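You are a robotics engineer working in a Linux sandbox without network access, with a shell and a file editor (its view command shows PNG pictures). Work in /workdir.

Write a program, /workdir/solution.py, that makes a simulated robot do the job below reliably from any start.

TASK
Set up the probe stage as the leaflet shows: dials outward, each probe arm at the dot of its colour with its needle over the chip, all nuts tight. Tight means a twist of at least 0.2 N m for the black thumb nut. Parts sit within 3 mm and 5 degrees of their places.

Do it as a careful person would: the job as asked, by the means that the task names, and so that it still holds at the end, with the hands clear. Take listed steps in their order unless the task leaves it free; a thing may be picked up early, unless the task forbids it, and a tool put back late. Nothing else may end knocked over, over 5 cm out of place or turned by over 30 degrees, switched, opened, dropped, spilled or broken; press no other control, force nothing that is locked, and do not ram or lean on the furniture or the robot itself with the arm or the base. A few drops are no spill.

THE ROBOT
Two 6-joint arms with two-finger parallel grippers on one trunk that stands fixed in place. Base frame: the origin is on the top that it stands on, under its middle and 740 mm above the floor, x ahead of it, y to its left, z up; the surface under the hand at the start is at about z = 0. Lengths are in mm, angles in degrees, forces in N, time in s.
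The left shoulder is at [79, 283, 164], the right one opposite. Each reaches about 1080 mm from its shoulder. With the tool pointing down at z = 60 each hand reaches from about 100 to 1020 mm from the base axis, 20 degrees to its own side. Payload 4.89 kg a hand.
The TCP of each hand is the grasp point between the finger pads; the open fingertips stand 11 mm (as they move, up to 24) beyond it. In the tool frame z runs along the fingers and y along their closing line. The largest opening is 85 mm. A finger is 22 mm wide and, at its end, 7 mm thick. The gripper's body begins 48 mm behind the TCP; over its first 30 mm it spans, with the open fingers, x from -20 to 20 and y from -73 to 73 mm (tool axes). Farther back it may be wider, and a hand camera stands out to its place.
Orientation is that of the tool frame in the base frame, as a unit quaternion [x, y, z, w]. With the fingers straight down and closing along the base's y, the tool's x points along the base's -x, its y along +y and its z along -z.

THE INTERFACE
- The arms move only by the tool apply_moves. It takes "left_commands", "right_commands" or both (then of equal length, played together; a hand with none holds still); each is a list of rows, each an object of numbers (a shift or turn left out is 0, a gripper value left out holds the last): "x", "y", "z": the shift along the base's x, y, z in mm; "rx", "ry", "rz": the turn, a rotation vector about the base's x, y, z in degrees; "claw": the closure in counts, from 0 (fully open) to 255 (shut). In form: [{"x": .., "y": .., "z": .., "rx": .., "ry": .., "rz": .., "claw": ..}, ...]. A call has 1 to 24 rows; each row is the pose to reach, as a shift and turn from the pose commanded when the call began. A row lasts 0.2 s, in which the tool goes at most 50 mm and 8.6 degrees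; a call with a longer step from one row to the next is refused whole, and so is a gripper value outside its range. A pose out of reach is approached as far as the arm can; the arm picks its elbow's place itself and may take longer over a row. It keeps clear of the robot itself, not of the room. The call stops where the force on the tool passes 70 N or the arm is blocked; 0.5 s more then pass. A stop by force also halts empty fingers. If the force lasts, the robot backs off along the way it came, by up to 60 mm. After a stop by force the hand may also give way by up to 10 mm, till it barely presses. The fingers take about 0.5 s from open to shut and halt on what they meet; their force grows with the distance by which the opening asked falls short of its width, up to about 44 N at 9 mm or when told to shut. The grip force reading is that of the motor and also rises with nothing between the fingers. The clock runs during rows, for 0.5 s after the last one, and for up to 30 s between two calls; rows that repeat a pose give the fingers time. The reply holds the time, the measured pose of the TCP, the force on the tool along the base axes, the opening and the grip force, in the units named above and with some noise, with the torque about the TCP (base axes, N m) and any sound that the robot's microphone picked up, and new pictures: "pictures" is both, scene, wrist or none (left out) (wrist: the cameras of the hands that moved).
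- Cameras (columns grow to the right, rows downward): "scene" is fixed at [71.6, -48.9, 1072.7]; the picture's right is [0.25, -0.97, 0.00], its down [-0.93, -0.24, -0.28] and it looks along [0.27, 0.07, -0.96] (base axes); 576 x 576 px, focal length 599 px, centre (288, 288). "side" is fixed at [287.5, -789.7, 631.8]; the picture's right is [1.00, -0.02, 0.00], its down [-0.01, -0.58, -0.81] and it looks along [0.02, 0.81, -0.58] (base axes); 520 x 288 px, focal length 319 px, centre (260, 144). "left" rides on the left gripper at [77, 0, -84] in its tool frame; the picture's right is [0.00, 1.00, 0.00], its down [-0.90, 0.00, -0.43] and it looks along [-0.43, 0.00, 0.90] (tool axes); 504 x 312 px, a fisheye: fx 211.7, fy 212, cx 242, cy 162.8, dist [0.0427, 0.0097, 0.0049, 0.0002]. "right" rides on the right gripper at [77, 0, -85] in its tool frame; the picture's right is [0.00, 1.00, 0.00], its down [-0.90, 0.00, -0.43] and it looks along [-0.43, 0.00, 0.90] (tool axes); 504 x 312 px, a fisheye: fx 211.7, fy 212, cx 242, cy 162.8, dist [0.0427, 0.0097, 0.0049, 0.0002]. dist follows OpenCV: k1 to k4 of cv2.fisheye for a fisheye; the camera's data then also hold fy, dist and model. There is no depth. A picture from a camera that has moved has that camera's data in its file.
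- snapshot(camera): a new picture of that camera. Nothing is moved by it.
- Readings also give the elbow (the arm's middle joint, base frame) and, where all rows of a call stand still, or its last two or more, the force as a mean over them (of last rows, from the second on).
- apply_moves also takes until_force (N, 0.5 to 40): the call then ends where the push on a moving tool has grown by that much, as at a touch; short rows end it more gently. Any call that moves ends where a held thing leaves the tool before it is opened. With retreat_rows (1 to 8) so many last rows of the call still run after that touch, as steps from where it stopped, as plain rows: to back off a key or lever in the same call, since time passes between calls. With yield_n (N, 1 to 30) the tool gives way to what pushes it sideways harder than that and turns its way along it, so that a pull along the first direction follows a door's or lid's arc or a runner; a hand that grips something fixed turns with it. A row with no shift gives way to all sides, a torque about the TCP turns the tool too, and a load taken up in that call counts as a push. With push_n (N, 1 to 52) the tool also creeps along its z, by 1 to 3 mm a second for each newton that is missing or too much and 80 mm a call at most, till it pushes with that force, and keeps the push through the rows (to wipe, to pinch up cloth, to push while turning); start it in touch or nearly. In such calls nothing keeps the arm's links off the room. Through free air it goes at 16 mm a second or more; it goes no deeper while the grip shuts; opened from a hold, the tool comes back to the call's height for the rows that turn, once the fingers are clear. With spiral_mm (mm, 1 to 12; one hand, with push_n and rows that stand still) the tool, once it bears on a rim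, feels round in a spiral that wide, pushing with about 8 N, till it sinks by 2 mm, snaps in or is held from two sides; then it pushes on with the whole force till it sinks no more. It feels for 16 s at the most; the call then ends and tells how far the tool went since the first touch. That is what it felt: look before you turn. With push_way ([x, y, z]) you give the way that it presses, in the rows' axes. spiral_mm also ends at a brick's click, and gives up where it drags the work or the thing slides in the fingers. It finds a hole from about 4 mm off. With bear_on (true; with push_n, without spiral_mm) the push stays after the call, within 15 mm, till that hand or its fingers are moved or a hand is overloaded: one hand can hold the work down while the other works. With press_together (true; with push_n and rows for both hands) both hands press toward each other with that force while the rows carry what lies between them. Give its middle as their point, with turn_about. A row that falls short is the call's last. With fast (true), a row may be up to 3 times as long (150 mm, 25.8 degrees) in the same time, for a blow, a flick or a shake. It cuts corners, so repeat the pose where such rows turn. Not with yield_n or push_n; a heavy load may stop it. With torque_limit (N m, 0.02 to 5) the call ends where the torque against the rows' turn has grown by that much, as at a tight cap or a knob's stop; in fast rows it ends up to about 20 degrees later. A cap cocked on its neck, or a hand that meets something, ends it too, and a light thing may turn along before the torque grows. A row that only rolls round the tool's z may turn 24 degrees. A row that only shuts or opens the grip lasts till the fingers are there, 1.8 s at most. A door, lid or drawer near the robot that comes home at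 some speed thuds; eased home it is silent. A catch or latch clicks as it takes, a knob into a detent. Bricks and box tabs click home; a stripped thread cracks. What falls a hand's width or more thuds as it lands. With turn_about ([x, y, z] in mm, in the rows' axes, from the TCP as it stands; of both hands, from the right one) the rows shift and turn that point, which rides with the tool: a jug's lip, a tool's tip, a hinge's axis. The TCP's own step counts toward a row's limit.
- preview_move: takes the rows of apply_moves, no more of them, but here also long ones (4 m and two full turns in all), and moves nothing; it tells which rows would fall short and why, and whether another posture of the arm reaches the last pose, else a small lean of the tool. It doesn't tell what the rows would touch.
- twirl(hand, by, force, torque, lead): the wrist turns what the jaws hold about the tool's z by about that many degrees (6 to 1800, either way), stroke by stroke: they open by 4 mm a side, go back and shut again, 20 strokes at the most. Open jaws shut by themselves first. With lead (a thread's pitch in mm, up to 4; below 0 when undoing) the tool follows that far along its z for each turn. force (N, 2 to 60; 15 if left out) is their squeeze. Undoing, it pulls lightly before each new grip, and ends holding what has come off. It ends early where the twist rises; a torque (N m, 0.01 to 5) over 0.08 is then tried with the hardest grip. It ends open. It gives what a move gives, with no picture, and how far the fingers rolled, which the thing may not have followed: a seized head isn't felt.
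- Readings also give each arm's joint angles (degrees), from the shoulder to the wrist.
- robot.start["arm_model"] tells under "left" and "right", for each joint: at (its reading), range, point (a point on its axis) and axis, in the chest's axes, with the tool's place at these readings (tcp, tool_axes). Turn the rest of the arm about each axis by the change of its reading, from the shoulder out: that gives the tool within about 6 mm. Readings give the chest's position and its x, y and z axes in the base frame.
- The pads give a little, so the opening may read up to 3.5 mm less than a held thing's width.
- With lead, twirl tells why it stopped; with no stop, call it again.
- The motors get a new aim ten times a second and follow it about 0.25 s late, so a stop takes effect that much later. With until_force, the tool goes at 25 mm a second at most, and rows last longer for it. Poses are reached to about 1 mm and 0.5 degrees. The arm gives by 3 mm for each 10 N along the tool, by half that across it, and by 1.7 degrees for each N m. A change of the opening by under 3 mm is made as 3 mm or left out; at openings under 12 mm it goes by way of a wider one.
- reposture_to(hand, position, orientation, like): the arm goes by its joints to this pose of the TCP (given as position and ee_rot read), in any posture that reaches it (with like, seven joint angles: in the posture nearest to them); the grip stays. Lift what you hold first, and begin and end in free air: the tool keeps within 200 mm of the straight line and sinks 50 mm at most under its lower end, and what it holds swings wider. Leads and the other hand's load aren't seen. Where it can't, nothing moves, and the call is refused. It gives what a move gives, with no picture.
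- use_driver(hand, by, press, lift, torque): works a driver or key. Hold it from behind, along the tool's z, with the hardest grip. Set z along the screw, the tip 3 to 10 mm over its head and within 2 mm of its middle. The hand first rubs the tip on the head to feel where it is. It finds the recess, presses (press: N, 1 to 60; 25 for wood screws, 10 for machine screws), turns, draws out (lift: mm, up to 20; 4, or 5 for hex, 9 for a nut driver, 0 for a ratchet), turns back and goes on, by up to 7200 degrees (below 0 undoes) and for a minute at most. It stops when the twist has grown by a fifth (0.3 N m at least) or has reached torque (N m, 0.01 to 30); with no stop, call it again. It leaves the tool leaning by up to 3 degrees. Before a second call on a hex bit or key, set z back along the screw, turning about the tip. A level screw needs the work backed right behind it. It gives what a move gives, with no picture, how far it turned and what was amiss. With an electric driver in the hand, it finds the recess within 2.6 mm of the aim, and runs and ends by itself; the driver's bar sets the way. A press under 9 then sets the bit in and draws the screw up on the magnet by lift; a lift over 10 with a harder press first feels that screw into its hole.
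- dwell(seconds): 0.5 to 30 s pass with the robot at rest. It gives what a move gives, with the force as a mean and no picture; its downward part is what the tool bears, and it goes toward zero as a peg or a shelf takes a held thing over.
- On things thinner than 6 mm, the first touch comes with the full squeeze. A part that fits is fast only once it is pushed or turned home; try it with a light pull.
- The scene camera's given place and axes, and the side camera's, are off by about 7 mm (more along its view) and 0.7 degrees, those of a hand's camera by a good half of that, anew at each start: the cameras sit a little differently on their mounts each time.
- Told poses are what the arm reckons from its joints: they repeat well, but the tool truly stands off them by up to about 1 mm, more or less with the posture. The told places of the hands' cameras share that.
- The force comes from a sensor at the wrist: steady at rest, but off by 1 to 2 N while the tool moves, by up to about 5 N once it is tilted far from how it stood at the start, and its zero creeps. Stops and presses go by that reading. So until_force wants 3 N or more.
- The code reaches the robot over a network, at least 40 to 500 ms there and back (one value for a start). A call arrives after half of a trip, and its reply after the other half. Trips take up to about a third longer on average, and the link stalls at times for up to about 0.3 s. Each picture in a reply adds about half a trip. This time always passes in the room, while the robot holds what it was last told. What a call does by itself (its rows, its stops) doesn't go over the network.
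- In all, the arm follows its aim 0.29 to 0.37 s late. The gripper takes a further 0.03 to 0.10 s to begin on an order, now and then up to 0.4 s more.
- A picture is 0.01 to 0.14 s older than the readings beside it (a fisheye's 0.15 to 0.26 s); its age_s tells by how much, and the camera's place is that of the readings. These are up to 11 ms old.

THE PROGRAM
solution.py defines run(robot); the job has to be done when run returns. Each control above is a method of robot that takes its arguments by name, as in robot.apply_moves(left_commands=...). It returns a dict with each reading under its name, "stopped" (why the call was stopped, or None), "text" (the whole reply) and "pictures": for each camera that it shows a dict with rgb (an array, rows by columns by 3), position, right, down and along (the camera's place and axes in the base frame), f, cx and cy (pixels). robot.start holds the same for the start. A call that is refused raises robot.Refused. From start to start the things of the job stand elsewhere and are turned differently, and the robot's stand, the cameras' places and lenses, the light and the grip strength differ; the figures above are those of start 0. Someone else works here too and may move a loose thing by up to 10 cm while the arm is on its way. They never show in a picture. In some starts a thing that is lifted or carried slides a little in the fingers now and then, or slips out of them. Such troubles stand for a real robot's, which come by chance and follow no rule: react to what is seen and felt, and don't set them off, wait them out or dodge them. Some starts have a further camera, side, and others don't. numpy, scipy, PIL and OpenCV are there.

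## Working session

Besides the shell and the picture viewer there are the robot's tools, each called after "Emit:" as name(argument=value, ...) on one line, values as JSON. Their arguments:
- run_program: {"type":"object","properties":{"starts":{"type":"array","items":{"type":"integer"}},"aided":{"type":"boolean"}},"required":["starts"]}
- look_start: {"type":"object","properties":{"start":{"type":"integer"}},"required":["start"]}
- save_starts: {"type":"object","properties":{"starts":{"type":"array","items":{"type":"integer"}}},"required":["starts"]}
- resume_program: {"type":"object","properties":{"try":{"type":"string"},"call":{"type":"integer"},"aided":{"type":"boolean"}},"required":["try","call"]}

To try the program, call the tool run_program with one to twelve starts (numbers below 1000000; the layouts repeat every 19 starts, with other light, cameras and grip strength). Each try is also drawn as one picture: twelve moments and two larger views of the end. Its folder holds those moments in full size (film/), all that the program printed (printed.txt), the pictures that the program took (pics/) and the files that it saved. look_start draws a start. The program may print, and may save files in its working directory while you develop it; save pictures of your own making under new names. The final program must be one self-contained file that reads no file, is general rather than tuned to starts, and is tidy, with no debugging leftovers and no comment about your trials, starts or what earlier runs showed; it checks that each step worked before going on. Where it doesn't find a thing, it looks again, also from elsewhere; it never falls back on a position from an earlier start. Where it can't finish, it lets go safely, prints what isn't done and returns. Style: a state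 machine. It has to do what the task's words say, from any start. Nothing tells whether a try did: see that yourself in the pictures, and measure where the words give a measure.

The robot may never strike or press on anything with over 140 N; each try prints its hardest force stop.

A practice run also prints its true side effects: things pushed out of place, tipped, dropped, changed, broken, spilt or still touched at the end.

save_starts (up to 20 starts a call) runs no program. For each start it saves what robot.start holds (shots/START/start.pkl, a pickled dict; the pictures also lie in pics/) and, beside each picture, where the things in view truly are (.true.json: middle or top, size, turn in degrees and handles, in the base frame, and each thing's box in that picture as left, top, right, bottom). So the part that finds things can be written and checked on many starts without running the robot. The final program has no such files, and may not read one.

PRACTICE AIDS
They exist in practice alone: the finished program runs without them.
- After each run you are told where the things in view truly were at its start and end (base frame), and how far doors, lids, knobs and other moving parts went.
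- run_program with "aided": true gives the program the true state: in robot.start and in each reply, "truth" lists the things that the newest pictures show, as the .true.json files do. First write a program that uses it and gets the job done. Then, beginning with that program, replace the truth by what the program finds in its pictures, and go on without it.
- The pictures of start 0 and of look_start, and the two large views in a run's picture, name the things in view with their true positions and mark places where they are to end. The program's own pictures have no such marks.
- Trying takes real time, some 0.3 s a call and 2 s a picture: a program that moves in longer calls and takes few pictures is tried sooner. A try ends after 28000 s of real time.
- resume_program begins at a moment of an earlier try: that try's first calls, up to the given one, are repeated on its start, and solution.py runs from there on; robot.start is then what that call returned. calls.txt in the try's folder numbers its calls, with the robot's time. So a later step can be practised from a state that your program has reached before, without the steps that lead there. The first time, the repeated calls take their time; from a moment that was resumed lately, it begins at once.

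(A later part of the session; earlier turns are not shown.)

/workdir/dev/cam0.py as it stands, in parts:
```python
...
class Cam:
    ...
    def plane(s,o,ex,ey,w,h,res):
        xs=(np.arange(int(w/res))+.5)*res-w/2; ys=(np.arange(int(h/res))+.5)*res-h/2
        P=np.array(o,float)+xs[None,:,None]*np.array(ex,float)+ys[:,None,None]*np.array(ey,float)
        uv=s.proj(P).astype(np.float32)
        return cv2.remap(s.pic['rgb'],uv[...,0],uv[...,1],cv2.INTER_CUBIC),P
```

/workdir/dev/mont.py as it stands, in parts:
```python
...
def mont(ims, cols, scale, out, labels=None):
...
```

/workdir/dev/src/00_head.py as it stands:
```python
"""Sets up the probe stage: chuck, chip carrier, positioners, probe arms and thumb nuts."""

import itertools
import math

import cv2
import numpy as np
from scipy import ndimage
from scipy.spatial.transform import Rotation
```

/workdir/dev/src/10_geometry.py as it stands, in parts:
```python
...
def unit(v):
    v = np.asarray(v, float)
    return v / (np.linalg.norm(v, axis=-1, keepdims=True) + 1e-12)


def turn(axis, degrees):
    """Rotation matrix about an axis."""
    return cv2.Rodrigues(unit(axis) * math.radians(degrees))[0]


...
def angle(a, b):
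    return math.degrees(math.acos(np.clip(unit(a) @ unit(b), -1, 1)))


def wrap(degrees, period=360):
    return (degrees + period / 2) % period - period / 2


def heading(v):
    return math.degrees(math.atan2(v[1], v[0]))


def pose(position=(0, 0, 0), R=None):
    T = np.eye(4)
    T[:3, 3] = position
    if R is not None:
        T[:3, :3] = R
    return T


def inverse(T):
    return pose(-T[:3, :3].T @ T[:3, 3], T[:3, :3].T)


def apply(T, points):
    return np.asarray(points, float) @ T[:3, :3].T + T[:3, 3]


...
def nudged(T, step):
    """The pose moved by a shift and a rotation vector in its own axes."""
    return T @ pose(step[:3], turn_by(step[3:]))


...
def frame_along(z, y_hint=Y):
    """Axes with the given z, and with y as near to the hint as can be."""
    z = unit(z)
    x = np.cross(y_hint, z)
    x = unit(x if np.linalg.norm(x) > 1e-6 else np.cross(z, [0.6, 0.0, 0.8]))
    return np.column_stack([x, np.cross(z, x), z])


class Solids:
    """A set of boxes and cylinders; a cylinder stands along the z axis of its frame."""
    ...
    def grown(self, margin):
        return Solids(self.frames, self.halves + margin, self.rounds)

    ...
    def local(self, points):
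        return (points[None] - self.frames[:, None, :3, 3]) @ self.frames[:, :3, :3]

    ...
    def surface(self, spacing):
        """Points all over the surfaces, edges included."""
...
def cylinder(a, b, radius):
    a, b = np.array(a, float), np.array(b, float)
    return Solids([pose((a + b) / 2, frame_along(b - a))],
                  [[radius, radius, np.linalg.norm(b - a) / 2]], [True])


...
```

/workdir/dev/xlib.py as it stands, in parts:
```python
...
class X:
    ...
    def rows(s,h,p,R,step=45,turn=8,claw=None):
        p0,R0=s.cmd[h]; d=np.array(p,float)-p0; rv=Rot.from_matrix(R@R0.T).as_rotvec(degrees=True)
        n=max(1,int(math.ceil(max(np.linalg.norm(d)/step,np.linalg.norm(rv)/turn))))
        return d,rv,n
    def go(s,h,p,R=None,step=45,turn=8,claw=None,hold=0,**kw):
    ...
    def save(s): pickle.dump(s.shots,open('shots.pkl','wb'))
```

View /workdir/v/a.png

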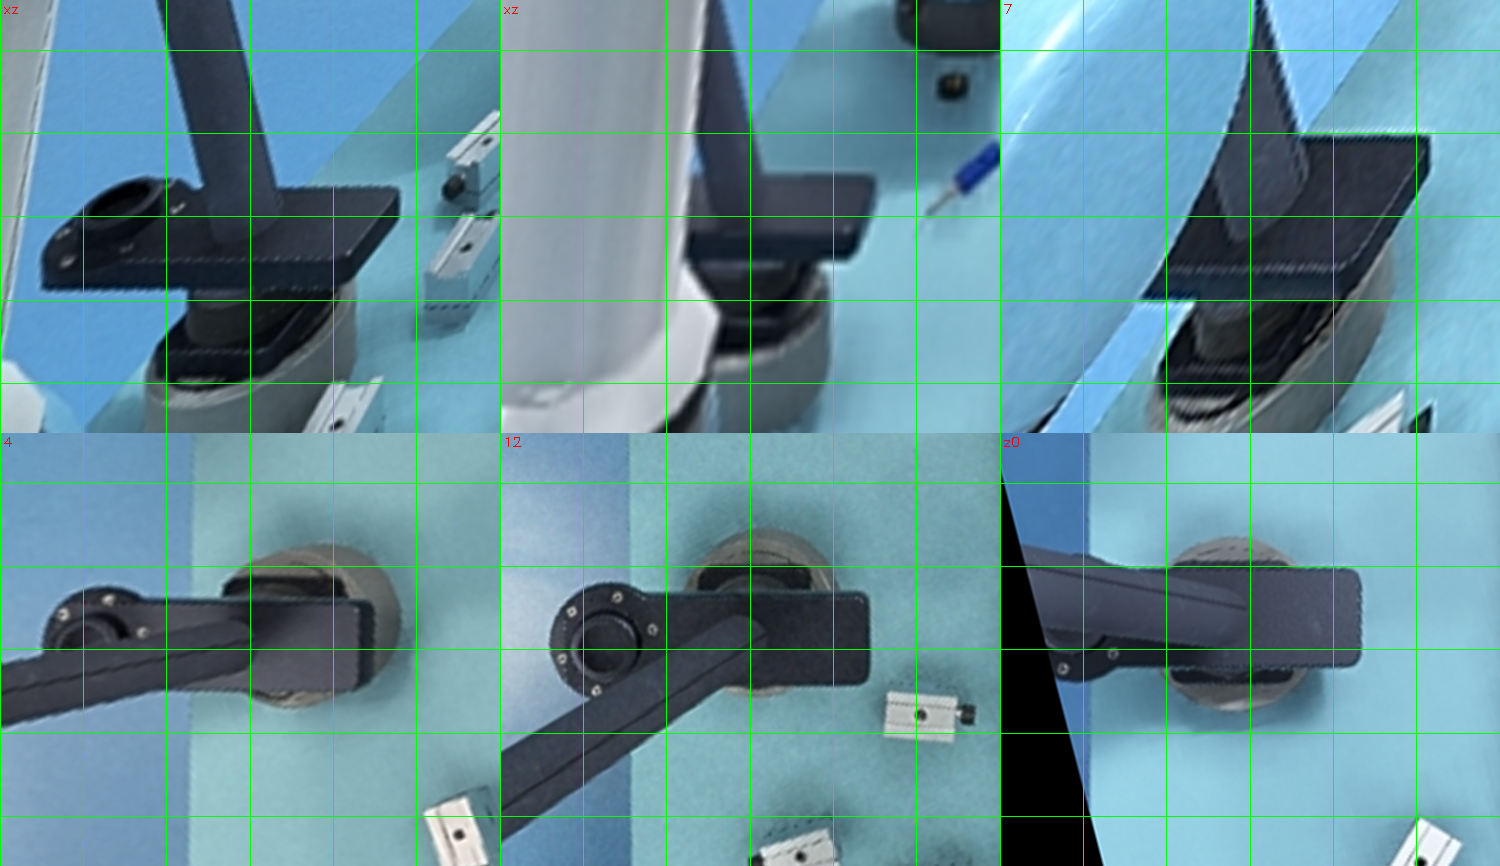

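```bash
cd /workdir; cat > dev/src/20_body.py <<'EOF'
# --------------------------------------------------------------------------------------
# The robot's own body
# --------------------------------------------------------------------------------------

HANDS = ("left", "right")
OTHER = {"left": "right", "right": "left"}
SIDE = {"left": 1.0, "right": -1.0}
FULL_OPENING = 85.2
LENS = np.array([77.0, 0.0, -84.5])
FINGERS_DOWN = np.diag([-1.0, 1.0, -1.0])

MAST = (cylinder((-3, 0, 0), (-3, 0, 50), 50) + cylinder((-3, 0, 50), (-3, 0, 82), 36)
        + box((-122, -29, 78), (73, 29, 97)) + cylinder((0, 0, 95), (-210, 0, 1000), 22))


def tool_pose(position, yaw=0.0, pitch=0.0):
    """Fingers down; at yaw 0 the camera looks ahead, and a positive pitch raises its gaze."""
    return pose(position, turn(Z, yaw) @ turn(Y, -pitch) @ FINGERS_DOWN)


def finger_link(opening):
    """The inner link of a finger as (y, z) in the tool frame."""
    y = (opening - FULL_OPENING) / 2 + 37.0
    return y, math.sqrt(57.5 ** 2 - y ** 2)


def fingertip(opening):
    """How far the fingertips stand beyond the TCP."""
    return finger_link(opening)[1] - 33.3


def pads(opening):
    tip, inner = fingertip(opening), opening / 2
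    return (box((-11, inner, tip - 37.5), (11, inner + 7.5, tip))
            + box((-11, -inner, tip - 37.5), (11, -inner - 7.5, tip)))


def linkage(opening):
    """All of the gripper but its pads and camera, in the tool frame."""
    y, z = finger_link(opening)
    swing = math.atan2(37, 44) - math.atan2(y, z)
    crank = (30.6 + 31.7 * math.cos(swing - 0.12), -83.5 + 31.7 * math.sin(swing - 0.12))
    solids = cylinder((0, 0, -142), (0, 0, -86), 38) + box((-29, -40, -90), (29, 40, -66))
    for s in (1, -1):
        inner, outer = (0, s * (13.2 + y), z - 77.5), (0, s * (31.2 + y), z - 84.0)
        solids += bar((0, s * 13.2, -77.5), inner, 39, 12)
        solids += bar((0, s * crank[0], crank[1]), outer, 27, 12)
        solids += bar(outer, (0, s * (opening / 2 + 5), z - 56), 16, 7)
        for joint, half in ((inner, 19.5), (outer, 13.5), ((0, s * crank[0], crank[1]), 13.5)):
            solids += cylinder(joint - half * X, joint + half * X, 6.5)
    return solids


CAMERA_CASE = box((56, -23, -122), (104, 23, -76)) + box((30, -10, -140), (80, 10, -105))


@functools.lru_cache(maxsize=None)
def hand_points(opening):
    """Points on the pads, and on the rest of the hand, in the tool frame."""
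    return pads(opening).surface(3.0), (linkage(opening) + CAMERA_CASE).surface(9.0)


class Linkage:
    """Kinematics of one arm with its elbow up, from the arm model that the robot tells."""

    def __init__(self, hand, model, chest):
        points, tcp = np.array(model["point"], float), np.array(model["tcp"], float)
        across = unit(model["axis"][1])
        self.side = SIDE[hand]
        self.base = points[0] + chest
        self.offsets = (points[[1, 3, 5]] - points[0]) @ across
        self.upper = np.linalg.norm(np.cross(points[3] - points[1], across))
        self.lower = np.linalg.norm(points[4] - points[3])
        self.wrist = abs((points[6] - points[5]) @ unit(model["axis"][5]))
        self.hand = np.linalg.norm(np.cross(tcp - points[5], unit(model["axis"][5])))
        self.ranges = np.array(model["range"], float)[[0, 1, 3, 4, 5, 6]]

    def solve(self, T):
        """Joint angles and the chain of joint centres for a tool pose, or None."""
        tool = T[:3, 2]
        centre = T[:3, 3] - self.hand * tool
        reach = math.hypot(*(centre - self.base)[:2])
        if reach < abs(self.offsets[2]) + 5:
            return None
        facing = heading(centre - self.base) - math.degrees(math.asin(self.offsets[2] / reach))
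        ahead, across = turn(Z, facing)[:, :2].T
        axis = unit(np.cross(tool, across))
        forearm_end = centre - self.wrist * axis + (self.offsets[1] - self.offsets[2]) * across
        out, up = (forearm_end - self.base) @ ahead, (forearm_end - self.base)[2]
        bend = (out ** 2 + up ** 2 - self.upper ** 2 - self.lower ** 2) / (2 * self.upper * self.lower)
        if abs(bend) > 1:
            return None
        bend = math.acos(bend)
        lean = math.atan2(out, up) - math.atan2(self.lower * math.sin(bend),
                                                self.upper + self.lower * math.cos(bend))
        elbow = self.base + self.upper * (math.sin(lean) * ahead + math.cos(lean) * Z)
        joints = np.array([
            -self.side * wrap(facing), math.degrees(lean), math.degrees(bend),
            math.degrees(lean + bend + math.atan2(axis[2], axis @ ahead)),
            angle(tool, -self.side * across),
            self.side * math.degrees(math.atan2(T[:3, 1] @ -axis, T[:3, 0] @ -axis))])
        inward = np.sign(self.offsets[0]) * across
        shoulder, wrist_top = self.base + self.offsets[0] * across, centre - self.wrist * axis
        links = [(self.base - 164 * Z, self.base - 150 * Z, 77), (self.base - 150 * Z, self.base + 12 * Z, 63),
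                 (self.base, shoulder + 15 * inward, 63), (shoulder, elbow + self.offsets[0] * across, 54),
                 (elbow + self.offsets[0] * across + 15 * inward, elbow, 62),
                 (elbow + self.offsets[1] * across, forearm_end, 44),
                 (forearm_end - 15 * inward, wrist_top, 44), (wrist_top - 15 * axis, centre, 44),
                 (centre - 18 * tool, centre + 95 * tool, 42)]
        return joints, links

    def within_range(self, joints, margin=3.0):
        return bool(np.all(joints > self.ranges[:, 0] + margin) and np.all(joints < self.ranges[:, 1] - margin))


EOF
sed -i 's/^import itertools/import functools\nimport itertools/' dev/src/00_head.py
cat > dev/t4.py <<'EOF'
import pickle,glob
for f in sorted(glob.glob('dev/src/[012]*.py')): exec(open(f).read())
np.set_printoptions(precision=1, suppress=True, linewidth=160)
d=pickle.load(open('shots/1/start.pkl','rb'))
K={h:Linkage(h,d['arm_model'][h],np.array(d['chest position'])) for h in HANDS}
print(vars(K['left']))
S=pickle.load(open('runs/003_start1/shots.pkl','rb'))
for k in (0,4,7,8,10,14,17,18,25,29,36,37,40):
    s=S[k];h=s['cam']; T=pose(s['last'][h+'_position'],Rotation.from_quat(s['last'][h+'_ee_rot']).as_matrix())
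    print(h,K[h].solve(T)[0], np.array(s['last'][h+'_joint angles'])[[0,1,3,4,5,6]])
EOF
python3 dev/t4.py
```

```text
{'side': 1.0, 'base': array([ 60. , 420.2, 164.2]), 'offsets': array([-138.,   -7., -134.]), 'upper': np.float64(425.0531750363058), 'lower': np.float64(391.9663888651679), 'wrist': np.float64(100.02048616923747), 'hand': np.float64(241.99004284934327), 'ranges': array([[-170.,  170.],
       [ -95.,  112.],
       [   2.,  164.],
       [ -66.,  273.],
       [-170.,  170.],
       [-175.,  175.]])}
right [ 45.6   0.5 119.7 120.   89.9 165.3] [ 45.6   0.5 119.6 119.9  89.9 165.4]
right [ 45.8   0.6 119.7 120.   90.2 -74. ] [ 45.8   0.5 119.6 120.   90.1 -74. ]
right [ 35.   11.5 106.7  97.3  75.9  32.5] [ 35.   11.5 106.7  97.3  75.9  32.4]
right [ 34.4  -2.2 138.8 151.2  69.9 -52.9] [ 34.4  -2.3 138.8 151.2  69.8 -52.9]
left [ 47.6   2.9 117.2 120.2  90.3 -72.5] [ 47.6   2.9 117.2 120.2  90.3 -72.6]
left [ 47.4   3.  117.2 120.2  89.9 167.3] [ 47.4   2.9 117.2 120.1  89.9 167.3]
left [ 36.6  13.6 104.3  97.2  75.3  33.9] [ 36.7  13.5 104.3  97.1  75.3  34. ]
left [ 37.    0.5 136.7 153.1  70.4 -50.2] [ 37.    0.4 136.7 153.   70.4 -50.1]
left [  3.  -13.  153.6 142.5  59.7 -86.5] [  3.1 -13.2 153.6 142.4  59.8 -86.4]
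left [ 20.6 -17.4 151.4 133.8  89.9 175.4] [ 20.6 -17.5 151.4 133.6  89.9 175.4]
right [ -13.8    6.7  138.4  135.8   56.3 -106.7] [ -13.7    6.7  138.3  135.7   56.3 -106.7]
right [ -7.5 -28.  159.  126.4  57.6 -98.8] [ -7.5 -28.  159.  126.3  57.6 -98.7]
right [ 37.3  24.6 106.1 153.7 106.7  34.2] [ 37.3  24.5 106.2 153.8 106.6  34. ]
```

```bash
cd /workdir; cat > dev/e3.py <<'EOF'
def run(robot):
    x=X(robot); t0=time.time()
    x.go('left',[194,800,300],tool(60)); x.go('right',[400,-200,250],tool(0))
    print(x.last['text'])
    out=[]
    def pv(h,way,tag):
        p0,R0=x.cmd[h]; rows=[]
        for p,yaw in way:
            rows.append(dict(zip(('x','y','z','rx','ry','rz'),map(float,np.r_[np.array(p)-p0,0,0,yaw]))))
        o=robot.preview_move(**{h+'_commands':rows}); out.append((tag,way,o['text'])); print(tag,way[-1],repr(o['text'])); return o
    o=pv('right',[([300,-300,30],0)],'first'); print({k:v for k,v in o.items() if k!='truth'})
    # own base
    for yaw in (0,-90,90,-170):
        pv('right',[([400,-286,30],yaw),([60,-286,30],yaw)],'own')
    # mast
    for yaw in (0,90,170):
        for z in (30,150):
            pv('right',[([250,0,z],yaw),([0,0,z],yaw)],'mast')
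    for yaw in (0,90):
        pv('right',[([200,-200,30],yaw),([10,-200,30],yaw),([10,0,30],yaw)],'mast side')
    # other base
    for yaw in (0,60,120):
        pv('right',[([100,150,200],yaw),([60,200,30],yaw),([60,420,30],yaw)],'other')
    x.go('left',[450,400,250],tool(0))
    for yaw in (0,90):
        pv('right',[([450,100,250],yaw),([450,400,250],yaw)],'hand')
    print(time.time()-t0, x.last['clock'])
EOF
cat dev/xlib.py dev/e3.py > solution.py
```

```text
(no output)
```

Emit:
run_program(starts=[1])

```text
start 1: the program ran to its end; ended at 14 s after 21 calls; force stops 0; side effects: none; picture: runs/004_start1/film.png
truly, at the start (base frame, mm): brass chuck middle [355.0, 360.0, 16.0], turned 74.0 degrees; chip carrier middle [454.0, -260.0, 16.0], turned -2.0 degrees; probe positioner middle [306.0, 187.0, 25.0], turned 90.0 degrees; red probe arm middle [250.0, -223.0, 21.0], turned -90.0 degrees; probe positioner middle [266.0, -411.0, 21.0], turned -108.0 degrees; blue probe arm middle [197.0, 203.0, 21.0], turned 90.0 degrees; probe positioner middle [306.0, 277.0, 25.0], turned 90.0 degrees; yellow probe arm middle [154.0, -240.0, 11.0], turned -121.0 degrees; probe positioner middle [23.0, -111.0, 17.0], turned 49.0 degrees; green probe arm middle [250.0, 203.0, 21.0], turned 90.0 degrees; black thumb nut middle [167.0, -331.0, 15.0], turned 5.0 degrees; black thumb nut middle [244.0, 288.0, 15.0], turned -139.0 degrees; black thumb nut middle [322.0, -358.0, 15.0], turned 98.0 degrees; black thumb nut middle [130.0, 153.0, 7.0], turned -68.0 degrees; probe stage leaflet middle [609.0, 89.0, 133.0], turned -89.0 degrees; pink kit board middle [325.0, -10.0, 8.0], turned -90.0 degrees
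truly, at the end (base frame, mm): brass chuck middle [355.0, 360.0, 16.0], turned 74.0 degrees; chip carrier middle [454.0, -260.0, 16.0], turned -2.0 degrees; probe positioner middle [306.0, 187.0, 25.0], turned 90.0 degrees; red probe arm middle [250.0, -223.0, 21.0], turned -90.0 degrees; probe positioner middle [266.0, -411.0, 21.0], turned -108.0 degrees; blue probe arm middle [197.0, 203.0, 21.0], turned 90.0 degrees; probe positioner middle [306.0, 277.0, 25.0], turned 90.0 degrees; yellow probe arm middle [154.0, -240.0, 11.0], turned -121.0 degrees; probe positioner middle [23.0, -111.0, 17.0], turned 49.0 degrees; green probe arm middle [250.0, 203.0, 21.0], turned 90.0 degrees; black thumb nut middle [167.0, -331.0, 15.0], turned 5.0 degrees; black thumb nut middle [244.0, 288.0, 15.0], turned -139.0 degrees; black thumb nut middle [322.0, -358.0, 15.0], turned 98.0 degrees; black thumb nut middle [130.0, 153.0, 7.0], turned -68.0 degrees; pink kit board middle [325.0, -10.0, 8.0], turned -90.0 degrees; probe stage middle [273.0, -10.0, 44.0], turned -90.0 degrees
rees; no clear posture reaches the last pose from here; it does with the tool turned by [-21.0, 21.0, 0.0] degrees about the base axes)"
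mast ([0, 0, 30], 90) "right hand would fall short: row 2 (row 2: the arm would meet the robot's body; short by 111.0 mm and 0.0 degrees; no clear posture reaches the last pose from here)"
mast ([0, 0, 150], 90) "right hand would fall short: row 2 (row 2: the arm would meet the robot's body; short by 73.0 mm and 0.0 degrees; no clear posture reaches the last pose from here)"
mast ([0, 0, 30], 170) "right hand would fall short: row 2 (row 2: the arm would meet the robot's body; short by 71.0 mm and 0.0 degrees; no clear posture reaches the last pose from here)"
mast ([0, 0, 150], 170) "right hand would fall short: row 2 (row 2: the arm would meet the robot's body; short by 42.0 mm and 0.0 degrees; no clear posture reaches the last pose from here; it does with the tool turned by [-17.0, 25.0, 0.0] degrees about the base axes)"
mast side ([10, 0, 30], 0) "right hand would fall short: row 2, 3 (row 2: the arm would meet the robot's body; short by 165.0 mm and 0.0 degrees; no clear posture reaches the last pose from here)"
mast side ([10, 0, 30], 90) "right hand would fall short: row 2, 3 (row 2: the arm would meet the robot's body; short by 165.0 mm and 0.0 degrees; no clear posture reaches the last pose from here)"
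other ([60, 420, 30], 0) "right hand would fall short: row 3 (row 3: the arm would meet the robot's body; short by 175.0 mm and 0.0 degrees; no clear posture reaches the last pose from here)"
other ([60, 420, 30], 60) 'right hand would fall short: row 3 (row 3: the arm would meet the other arm; short by 136.0 mm and 0.0 degrees; no clear posture reaches the last pose from here)'
other ([60, 420, 30], 120) 'right hand would fall short: row 3 (row 3: the arm would meet the other arm; short by 136.0 mm and 0.0 degrees; no clear posture reaches the last pose from here)'
hand ([450, 400, 250], 0) 'right hand would fall short: row 2 (row 2: the arm would meet the other arm; short by 84.0 mm and 0.0 degrees; no clear posture reaches the last pose from here; it does with the tool turned by [30.0, 0.0, 0.0] degrees about the base axes)'
hand ([450, 400, 250], 90) 'right hand would fall short: row 2 (row 2: the arm would meet the other arm; short by 84.0 mm and 0.0 degrees; no clear posture reaches the last pose from here; it does with the tool turned by [30.0, 0.0, 0.0] degrees about the base axes)'
9.104049921035767 13.2
```

```bash
cd /workdir; grep -E "^(first|own|mast|\{)" runs/004_start1/printed.txt | cut -c1-230 | head -9; grep -E "left_(pos|joint)" runs/004_start1/printed.txt
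```

```text
first ([300, -300, 30], 0) 'every row is in reach'
{'stopped': None, 'text': 'every row is in reach', 'every row is in reach': '', 'pictures': {}}
own ([60, -286, 30], 0) "right hand would fall short: row 2 (row 2: the arm would meet the robot's body; short by 210.0 mm and 0.0 degrees; no clear posture reaches the last pose from here)"
own ([60, -286, 30], -90) "right hand would fall short: row 2 (row 2: the arm would meet the robot's body; short by 210.0 mm and 0.0 degrees; no clear posture reaches the last pose from here; it does with the tool turned by [0.0, 
own ([60, -286, 30], 90) "right hand would fall short: row 2 (row 2: the arm would meet the robot's body; short by 210.0 mm and 0.0 degrees; no clear posture reaches the last pose from here; it does with the tool turned by [-30.0,
own ([60, -286, 30], -170) "right hand would fall short: row 2 (row 2: the arm would meet the robot's body; short by 210.0 mm and 0.0 degrees; no clear posture reaches the last pose from here)"
mast ([0, 0, 30], 0) "right hand would fall short: row 2 (row 2: the arm would meet the robot's body; short by 108.0 mm and 0.0 degrees; no clear posture reaches the last pose from here)"
mast ([0, 0, 150], 0) "right hand would fall short: row 2 (row 2: the arm would meet the robot's body; short by 80.0 mm and 0.0 degrees; no clear posture reaches the last pose from here; it does with the tool turned by [-21.0, 21.
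mast ([0, 0, 30], 90) "right hand would fall short: row 2 (row 2: the arm would meet the robot's body; short by 111.0 mm and 0.0 degrees; no clear posture reaches the last pose from here)"
left_position: [194.1, 800.0, 300.0]
left_joint angles: [-89.9, -15.0, 0.0, 109.7, 94.6, 90.2, -29.9]
```

```bash
cd /workdir; cat > dev/src/40_picture.py <<'EOF'
# --------------------------------------------------------------------------------------
# Pictures, and fitting the edges of a model to them
# --------------------------------------------------------------------------------------

class Picture:
    """A hand camera's picture with its place, the hand's pose and the hand's own outline."""

    FIELD = 1.08

    def __init__(self, data, tool, opening, mount):
        u, _, vt = np.linalg.svd(np.column_stack([data["right"], data["down"], data["along"]]))
        self.told = pose(data["position"], u @ vt)
        self.eye = nudged(self.told, mount)
        self.tool = tool
        self.hand = (pads(opening) + linkage(opening)).at(tool)
        self.focal = np.array([data["f"], data["fy"]], float)
        self.centre = np.array([data["cx"], data["cy"]], float)
        self.distortion = np.array(data["dist"], float)
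        self.image = cv2.GaussianBlur(np.asarray(data["rgb"], np.float32), (0, 0), 0.6)
        self.size = np.array(self.image.shape[1::-1])

    def bend(self, theta):
        k, t = self.distortion, theta * theta
        return theta * (1 + t * (k[0] + t * (k[1] + t * (k[2] + t * k[3]))))

    def pixels(self, local):
        """Pixels of points that are given in the camera's frame."""
        r = np.hypot(local[..., 0], local[..., 1]) + 1e-9
        scale = self.bend(np.arctan2(r, local[..., 2])) / r
        return local[..., :2] * scale[..., None] * self.focal + self.centre

    def project(self, points):
        return self.pixels(apply(inverse(self.eye), points))

    def rays(self, pixels):
        flat = (np.asarray(pixels, float) - self.centre) / self.focal
        r = np.linalg.norm(flat, axis=-1, keepdims=True) + 1e-9
        table = np.linspace(0, 1.5, 300)
        theta = np.interp(r, self.bend(table), table)
        return np.concatenate([flat / r * np.sin(theta), np.cos(theta)], axis=-1) @ self.eye[:3, :3].T

    def on_level(self, pixels, height):
        """Where the rays of these pixels meet a level plane."""
        rays = self.rays(pixels)
        return self.eye[:3, 3] + rays * (height - self.eye[2, 3]) / np.minimum(rays[..., 2:], -0.05)

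    def inside(self, pixels, margin=4):
        return (np.all((pixels > margin) & (pixels < self.size - 1 - margin), axis=-1)
                & (np.linalg.norm((pixels - self.centre) / self.focal, axis=-1) < self.FIELD))

    def sample(self, pixels, layer=None):
        layer = self.image if layer is None else layer
        flat = pixels.reshape(-1, 2).astype(np.float32)
        rows = np.concatenate([flat, np.zeros((-len(flat) % 1024, 2), np.float32)]).reshape(-1, 1024, 2)
        values = cv2.remap(layer, rows, None, cv2.INTER_LINEAR, borderMode=cv2.BORDER_REPLICATE)
        return values.reshape(-1, *layer.shape[2:])[:len(flat)].reshape(pixels.shape[:-1] + layer.shape[2:])


class Edges:
    """What one picture shows of a model's edges: for each piece, the line that it was found on."""

    STEP = 0.5

    def __init__(self, picture, model, T, reach, others):
        eye = picture.eye[:3, 3]
        points, tangents, darker = model.outline(apply(inverse(T), eye))
        world = apply(T, points)
        pixels = picture.project(world)
        along = picture.project(world + tangents @ T[:3, :3].T) - pixels
        seen = picture.inside(pixels) & (np.linalg.norm(along, axis=1) > 0.4)
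        seen[seen] = ~(picture.hand.grown(0.8) + others).hide(world[seen], eye)
        self.picture, self.points = picture, points[seen]
        pixels, along, darker = pixels[seen], along[seen], darker[seen]
        self.normals = unit(along[:, ::-1] * [1, -1])
        self.lines, self.weights, self.found = np.zeros((3, len(pixels)))
        if not len(pixels):
            return
        sign = np.sign(((picture.project(world[seen] + darker @ T[:3, :3].T) - pixels) * self.normals).sum(axis=1))
        sign[~darker.any(axis=1)] = 0
        offsets = np.arange(-reach - 1, reach + 1.01, self.STEP)
        grid = (pixels[:, None, None] + np.array([-0.67, 0, 0.67])[:, None, None] * along[:, None, None]
                + offsets[:, None] * self.normals[:, None, None])
        profile = picture.sample(grid).mean(axis=1)
        slope = profile[:, 2:] - profile[:, :-2]
        strength = np.sqrt((slope ** 2).mean(axis=2)) * (slope.sum(axis=2) * sign[:, None] <= 0)
        middle = strength[:, 1:-1]
        peaks = middle * ((middle >= strength[:, :-2]) & (middle > strength[:, 2:]))
        best = (np.sqrt(peaks) * np.exp(-0.5 * (offsets[2:-2] / reach) ** 2)).argmax(axis=1)
        row = np.arange(len(best))
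        low, top, high = strength[row, best], peaks[row, best], strength[row, best + 2]
        self.found = offsets[best + 2] + self.STEP * np.clip(
            0.5 * (low - high) / np.minimum(low - 2 * top + high, -1e-6), -0.5, 0.5)
        self.lines = (pixels * self.normals).sum(axis=1) + self.found
        faint = 2.5 + 0.025 * profile.mean(axis=(1, 2))
        self.weights = top ** 3 / (top ** 3 + faint ** 3)

    def misses(self, relative):
        """Distances in pixels from the found lines, for the model's pose in the camera's frame."""
        return (self.picture.pixels(apply(relative, self.points)) * self.normals).sum(axis=1) - self.lines


def fit_edges(pictures, model, poses, spreads, reaches, others=Solids()):
    """Finds the parameters that put the model's edges on those of the pictures.

    poses(x, picture) gives the camera's and the model's pose; x starts at zero and is drawn
    there as if it had the standard deviations in spreads. Returns x and the share of the
    visible edges that the pictures confirm.
    """
    x, scale = np.zeros(len(spreads)), np.asarray(spreads, float)

    def misses(at):
        pairs = (poses(at, e.picture) for e in edges)
        return np.concatenate([e.misses(inverse(eye) @ T) for e, (eye, T) in zip(edges, pairs)])

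    for reach in reaches:
        edges = []
        for picture in pictures:
            picture.eye, T = poses(x, picture)
            edges.append(Edges(picture, model, T, reach, others))
        weights = np.concatenate([e.weights for e in edges])
        if len(weights) < 8:
            return x, 0.0
        miss = misses(x)
        slopes = np.column_stack([(misses(x + 0.01 * d) - miss) / 0.01 for d in np.eye(len(x))])
        step, noise = np.zeros(len(x)), max(0.35, reach / 4)
        for width in (2.0, 1.4, 1.0, 1.0):
            w = weights / (1 + ((miss + slopes @ step) / (width * noise * 1.5)) ** 2) ** 2 / (2 * noise) ** 2
            step = np.linalg.solve(slopes.T @ (slopes * w[:, None]) + np.diag(scale ** -2),
                                   -slopes.T @ (w * miss) - x / scale ** 2)
        x = x + step
    return x, float(np.mean(weights * np.exp(-0.5 * (misses(x) / 0.6) ** 2)))


def fit_pose(pictures, model, T, spreads, reaches=(4, 3, 2, 1.5, 1.5), others=Solids()):
    """Refines a model's pose; the spreads are along and about its own axes."""
    x, support = fit_edges(pictures, model, lambda x, p: (p.eye, nudged(T, x)), spreads, reaches, others)
    return nudged(T, x), support


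EOF
cat > dev/src/30_model.py <<'EOF'
# --------------------------------------------------------------------------------------
# Models of the kit's parts
# --------------------------------------------------------------------------------------

def line(a, b, darker=(0, 0, 0), piece=4.0):
    """Edge pieces as rows of point, half tangent and the way to the darker side, if known."""
    a, b = np.array(a, float), np.array(b, float)
    n = max(1, round(np.linalg.norm(b - a) / piece))
    points = a + (np.arange(n)[:, None] + 0.5) / n * (b - a)
    return np.hstack([points, np.tile((b - a) / (2 * n), (n, 1)), np.tile(darker, (n, 1))])


def loop(corners, dark=0, piece=4.0):
    """A polygon's edges; dark is 1 where it is darker inside and -1 where it is brighter."""
    corners = np.array(corners, float)
    return np.vstack([line(a, b, dark * unit(corners.mean(axis=0) - (a + b) / 2), piece)
                      for a, b in zip(corners, np.roll(corners, -1, axis=0))])


def rectangle(x0, x1, y0, y1, z):
    return [(x0, y0, z), (x1, y0, z), (x1, y1, z), (x0, y1, z)]


def circle(centre, radius, count, axis=Z):
    turns = np.arange(count) * 2 * np.pi / count
    return centre + radius * np.column_stack([np.cos(turns), np.sin(turns)]) @ frame_along(axis)[:, :2].T


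def ring(centre, radius, dark=0, axis=Z):
    count = int(np.clip(radius * 1.6, 12, 40))
    out = circle(np.zeros(3), 1.0, count, axis)
    return np.hstack([centre + radius * out, np.cross(axis, out) * np.pi * radius / count, -dark * out])


def moved_edges(edges, T):
    return np.hstack([apply(T, edges[:, :3]), edges[:, 3:6] @ T[:3, :3].T, edges[:, 6:] @ T[:3, :3].T])


class Model:
    """A rigid thing: its solids, its sharp edges and its round sides (a, b, radius, dark)."""

    def __init__(self, solids, edges, barrels=()):
        self.solids, self.edges, self.barrels = solids, np.vstack(edges), barrels
        self.core = solids.grown(-0.12)

    def outline(self, eye):
        """The edge pieces that an eye in the model's frame sees."""
        edges = [self.edges]
        for a, b, radius, dark in self.barrels:
            a, b = np.array(a, float), np.array(b, float)
            side = unit(np.cross(b - a, eye - a))
            edges += [line(a + s * radius * side, b + s * radius * side, -dark * s * side) for s in (1, -1)]
        edges = np.vstack(edges)
        return np.split(edges[~self.core.hide(edges[:, :3], eye)], 3, axis=1)


EOF
cat > dev/geo.py <<'EOF'
import pickle,glob
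for f in sorted(glob.glob('dev/src/[01234]*.py')): exec(open(f).read())
np.set_printoptions(precision=2, suppress=True, linewidth=160)
from scipy.optimize import least_squares
import sys; sys.path.insert(0,'dev'); from mont import mont
def P(s,mount):
    h=s['cam']; T=pose(s['last'][h+'_position'],Rotation.from_quat(s['last'][h+'_ee_rot']).as_matrix())
    p=Picture(s['pic'],T,s['last'][h+'_opening'],mount); p.h=h; p.rgb=s['pic']['rgb']; return p
def draw(p,model,T,half=60,sc=4,extra=None):
    c=p.project(T[:3,3]+[0,0,8]); x0,y0=int(c[0]-half),int(c[1]-half)
    M=np.array([[sc,0,(-x0+.5)*sc-.5],[0,sc,(-y0+.5)*sc-.5]],float)
    im=cv2.warpAffine(np.ascontiguousarray(np.clip(p.image,0,255).astype(np.uint8)[...,::-1]),M,(int(2*half*sc),)*2,flags=cv2.INTER_CUBIC)
    e=Edges(p,model,T,1.5,Solids())
    for q,n,w,f in zip(p.project(apply(T,e.points)),e.normals,e.weights,e.found):
        a=M[:,:2]@q+M[:,2]; t=np.array([n[1],-n[0]])*sc*.7
        cv2.line(im,tuple(((a-t)*16).astype(int)),tuple(((a+t)*16).astype(int)),(0,255,0) if w>.4 and abs(f)<.7 else (255,0,255),1,cv2.LINE_AA,4)
    return im
EOF
cat > dev/t5.py <<'EOF'
exec(open('dev/geo.py').read())
S=pickle.load(open('runs/003_start1/shots.pkl','rb')); C=np.load('dev/corr1.npy')
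names='top dotr ang dotR studR studtop tipr thr f0 f1 fw fh ft fl pinr pinh lx lw lh plate0'.split()
g0=np.array([26,7,32,122,82,80,2,62,56,108,18,5,2.5,10,5,8,-83,26,9,12.])
def stage(g):
    g=dict(zip(names,g)); z=g['top']
    sol=box((-95,-130,g['plate0']),(95,130,z))+cylinder((0,0,z),(0,0,z+g['pinh']),g['pinr'])
    E=[loop(rectangle(-95,95,-130,130,z),0,8),ring((0,0,z+g['pinh']),g['pinr']-.8),loop(rectangle(g['lx']-g['lh'],g['lx']+g['lh'],-g['lw'],g['lw'],z),-1)]
    B=[((0,0,z),(0,0,z+g['pinh']-1),g['pinr'],0)]
    for a in (90-g['ang'],90+g['ang'],-90+g['ang'],-90-g['ang']):
        T=pose((0,0,0),turn(Z,a)); t=g['ft']; h=z+g['fh']; w=g['fw']
        sol+=(cylinder((g['studR'],0,z),(g['studR'],0,g['studtop']-2),3)+box((g['f0'],-w,z),(g['f0']+t,w,h))+box((g['f1'],-w,z),(g['f1']-t,w,h))).at(T)
        e=[ring((g['dotR'],0,z),g['dotr'],-1),ring((g['studR'],0,g['studtop']),g['tipr'])]
        for f,d in ((g['f0'],1),(g['f1'],-1)):
            e+=[line((f,-w,h),(f,w,h),-d*X),line((f+d*t,-w+t,h),(f+d*t,w-t,h))]
            for s in (1,-1): e+=[line((f,s*w,h),(f+d*g['fl'],s*w,h),s*Y,5),line((f+d*g['fl'],s*w,h),(f+d*g['fl'],s*(w-t),h),d*X)]
        E.append(moved_edges(np.vstack(e),T)); B.append((apply(T,(g['studR'],0,64)),apply(T,(g['studR'],0,76)),3,0))
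    return Model(sol,E,B)
def joint(pics,build,g0,x0,poses,reaches,gs=2.):
    g=g0.copy(); x=x0.copy()
    for reach in reaches:
        m=build(g); Es=[]
        for k,p in enumerate(pics):
            p.eye,T=poses(x,k,p); e=Edges(p,m,T,reach,Solids()); e.eye=apply(inverse(T),p.eye[:3,3]); e.T=T
            Es.append(e)
        def allpts(m,eye):
            hide=m.core.hide; m.core.hide=lambda P,e:np.zeros(len(P),bool); r=m.outline(eye)[0]; m.core.hide=hide; return r
        ms=[build(g+1e-3*d) for d in np.eye(len(g))]
        for e in Es:
            A=allpts(m,e.eye); idx=np.linalg.norm(e.points[:,None]-A[None],axis=2).argmin(1) if len(e.points) else np.zeros(0,int)
            D=[]
            for mm in ms:
                Bq=allpts(mm,e.eye); D.append((Bq-A)[idx]/1e-3 if Bq.shape==A.shape else 0*A[idx])
            e.D=np.array(D); e.p0=e.points.copy()
        def res(v):
            r=[]
            for k,e in enumerate(Es):
                e.points=e.p0+np.tensordot(v[len(x):],e.D,1); eye,T=poses(v[:len(x)],k,e.picture); r.append(e.misses(inverse(eye)@T)*np.sqrt(e.weights))
            return np.concatenate(r+[(g+v[len(x):]-g0)/gs*.3,(v[:len(x)]-x0)*poses.prior])
        o=least_squares(res,np.r_[x,0*g],loss='cauchy',f_scale=max(.3,reach/5),max_nfev=8)
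        x=o.x[:len(x)]; g=g+o.x[len(x):]
    print('median miss',np.median(np.abs(o.fun)))
    return g,x
if __name__=='__main__':
    ks=list(range(20))+[37]
    pics=[P(S[k],C[int(S[k]['cam']=='left')]) for k in ks]
    def poses(x,k,p): return nudged(p.told,x[:6] if p.h=='right' else x[6:12]), pose((273+x[12],-10+x[13],0),turn(Z,x[14]))@nudged(np.eye(4),np.r_[x[15+3*k:18+3*k],0,0,0])
    poses.prior=np.r_[np.zeros(15),np.ones(3*len(ks))*1.5]
    g,x=joint(pics,stage,g0,np.r_[C.ravel(),0,0,0,np.zeros(3*len(ks))],poses,(3,3,2,2,1.5,1.5))
    print(dict(zip(names,g.round(2).tolist()))); print(x[:12].reshape(2,6),x[12:15]); print(x[15:].reshape(-1,3).T)
    np.save('dev/corr1b.npy',x[:12].reshape(2,6))
    mont([draw(pics[k],stage(g),poses(x,k,pics[k])[1]@pose((0,0,0)),150,2.6) for k in (8,13)],2,1,'v/a.png')
EOF
time python3 dev/t5.py
```

```text
median miss 0.16310812577926798
{'top': 25.41, 'dotr': 7.03, 'ang': 31.99, 'dotR': 123.03, 'studR': 82.63, 'studtop': 80.42, 'tipr': 2.07, 'thr': 62.0, 'f0': 56.0, 'f1': 108.94, 'fw': 18.47, 'fh': 7.27, 'ft': 2.7, 'fl': 10.05, 'pinr': 4.92, 'pinh': 8.35, 'lx': -81.04, 'lw': 25.39, 'lh': 9.0, 'plate0': 12.0}
[[ -3.18   1.57   2.03  -0.42  -0.49  -0.06]
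 [  1.02  -1.43 -10.76  -0.21  -0.05  -0.2 ]] [-0.24 -0.28  0.09]
[[ 0.95  0.61  0.53  0.03  0.43  0.02  0.19  0.22  0.06  0.35 -0.1  -0.06 -0.01 -0.09 -0.17 -0.56 -0.34 -0.1   0.2  -0.13 -0.13]
 [-0.07  0.12  0.28 -0.29 -0.2   0.01 -0.41 -0.05  0.26 -0.25 -0.11 -0.18 -0.01  0.22  0.14  0.23 -0.11 -0.05  0.17  0.19  1.44]
 [ 0.22  0.05  0.01 -0.21 -0.29  0.16 -0.32  0.48 -0.39  0.11  0.4   0.06 -0.01 -0.18  0.02 -0.12 -0.45 -0.11  0.28  0.25 -0.05]]
real	0m14.636s
user	0m21.026s
sys	0m0.304s
```

View /workdir/v/a.png

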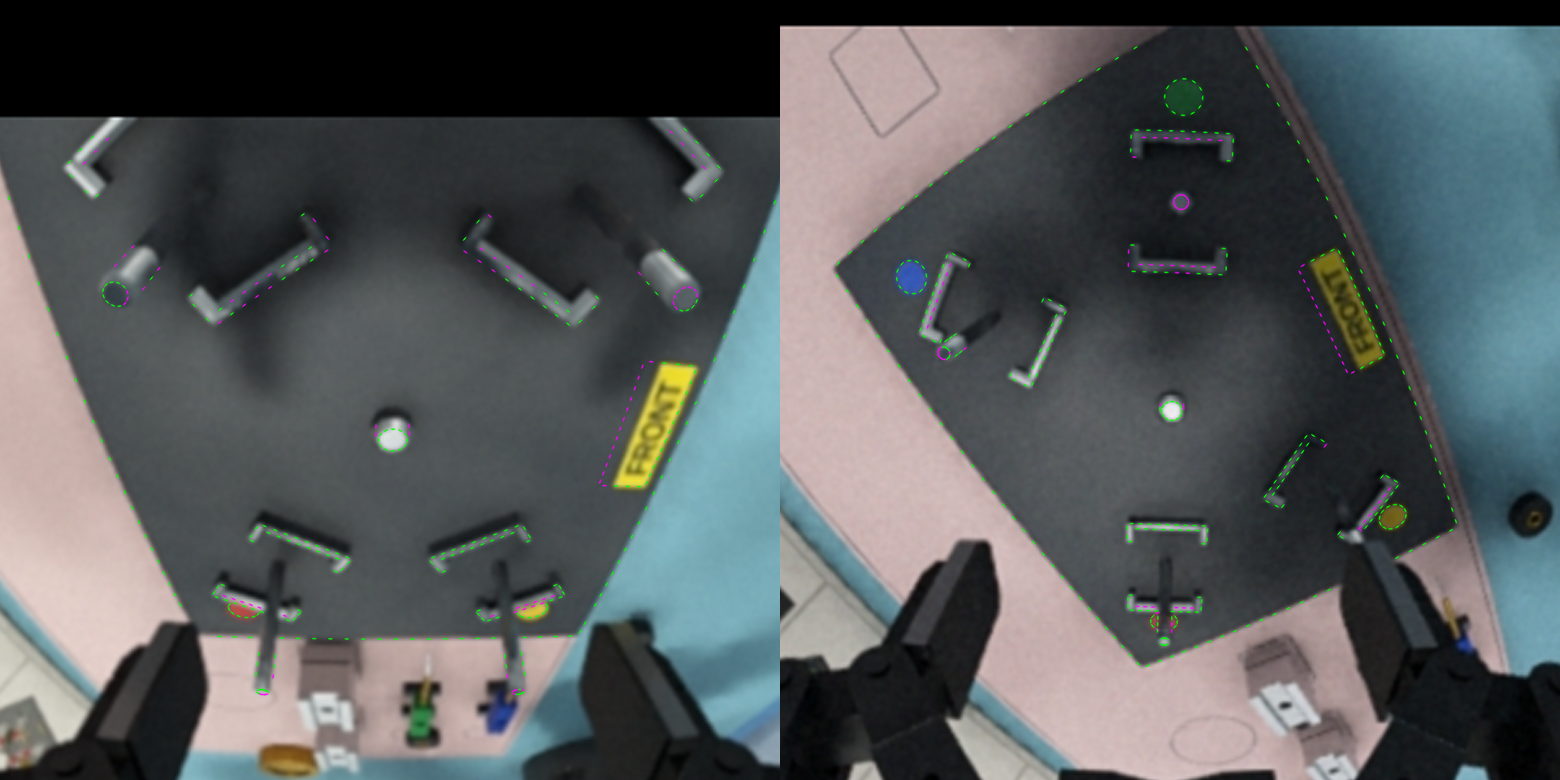

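```bash
cd /workdir; cat > dev/t6.py <<'EOF'
src=open('dev/t5.py').read().split("if __name__")[0]
src=src.replace("lh plate0'","lh plate0 px py'").replace("-83,26,9,12.]","-83,25,7,12.,95,130]").replace("loop(rectangle(-95,95,-130,130,z),0,8)","loop(rectangle(-g['px'],g['px'],-g['py'],g['py'],z),0,8.1)").replace("56,108,18,5,2.5","56.5,108.5,18.3,7,2.6")
exec(src)
C=np.load('dev/corr1b.npy')
for gam in (1,1.5,2.2):
    ks=list(range(20))+[37]
    pics=[P(S[k],C[int(S[k]['cam']=='left')]) for k in ks]
    for p in pics: p.image=cv2.GaussianBlur((110*(p.rgb/110.)**gam/gam**.5).astype(np.float32),(0,0),.6)
    def poses(x,k,p): return nudged(p.told,x[:6] if p.h=='right' else x[6:12]), pose((273+x[12],-10+x[13],0),turn(Z,x[14]))@nudged(np.eye(4),np.r_[x[15+3*k:18+3*k],0,0,0])
    poses.prior=np.r_[np.zeros(15),np.ones(3*len(ks))*5]
    g,x=joint(pics,stage,g0,np.r_[C.ravel(),0,0,0,np.zeros(3*len(ks))],poses,(2,2,1.5,1.5))
    print(gam,dict(zip(names,g.round(2).tolist()))); print(x[:12].reshape(2,6),x[12:15]); print(x[15:].reshape(-1,3).std(0))
EOF
time python3 dev/t6.py
```

```text
median miss 0.17056196081857866
1 {'top': 25.93, 'dotr': 6.97, 'ang': 31.99, 'dotR': 121.95, 'studR': 81.95, 'studtop': 80.34, 'tipr': 2.05, 'thr': 62.0, 'f0': 55.53, 'f1': 108.01, 'fw': 18.31, 'fh': 7.12, 'ft': 2.68, 'fl': 9.96, 'pinr': 4.88, 'pinh': 8.19, 'lx': -82.9, 'lw': 25.0, 'lh': 6.33, 'plate0': 12.0, 'px': 94.07, 'py': 128.93}
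[[-3.05  1.75  3.44 -0.44 -0.5  -0.05]
 [ 1.01 -1.58 -9.22 -0.23 -0.05 -0.19]] [-0.33 -0.3   0.08]
[0.4  0.21 0.24]
median miss 0.16173042756691225
1.5 {'top': 25.59, 'dotr': 6.87, 'ang': 31.99, 'dotR': 122.28, 'studR': 82.14, 'studtop': 80.13, 'tipr': 1.98, 'thr': 62.0, 'f0': 55.75, 'f1': 108.24, 'fw': 18.3, 'fh': 7.13, 'ft': 2.51, 'fl': 9.82, 'pinr': 4.79, 'pinh': 8.16, 'lx': -83.11, 'lw': 25.11, 'lh': 6.27, 'plate0': 12.0, 'px': 94.39, 'py': 129.33}
[[-3.13  1.41  3.21 -0.41 -0.49 -0.06]
 [ 1.01 -1.62 -9.49 -0.21 -0.04 -0.2 ]] [-0.33 -0.28  0.09]
[0.34 0.23 0.23]
median miss 0.16088968686282074
2.2 {'top': 25.38, 'dotr': 6.72, 'ang': 31.99, 'dotR': 122.4, 'studR': 82.21, 'studtop': 79.95, 'tipr': 1.89, 'thr': 62.0, 'f0': 55.9, 'f1': 108.27, 'fw': 18.26, 'fh': 7.1, 'ft': 2.34, 'fl': 9.62, 'pinr': 4.68, 'pinh': 8.11, 'lx': -83.19, 'lw': 25.0, 'lh': 6.18, 'plate0': 12.0, 'px': 94.58, 'py': 129.55}
[[-3.21  1.45  3.26 -0.38 -0.47 -0.09]
 [ 0.95 -1.58 -9.51 -0.19 -0.03 -0.23]] [-0.32 -0.3   0.12]
[0.33 0.31 0.22]
real	0m33.562s
user	0m48.613s
sys	0m0.303s
```

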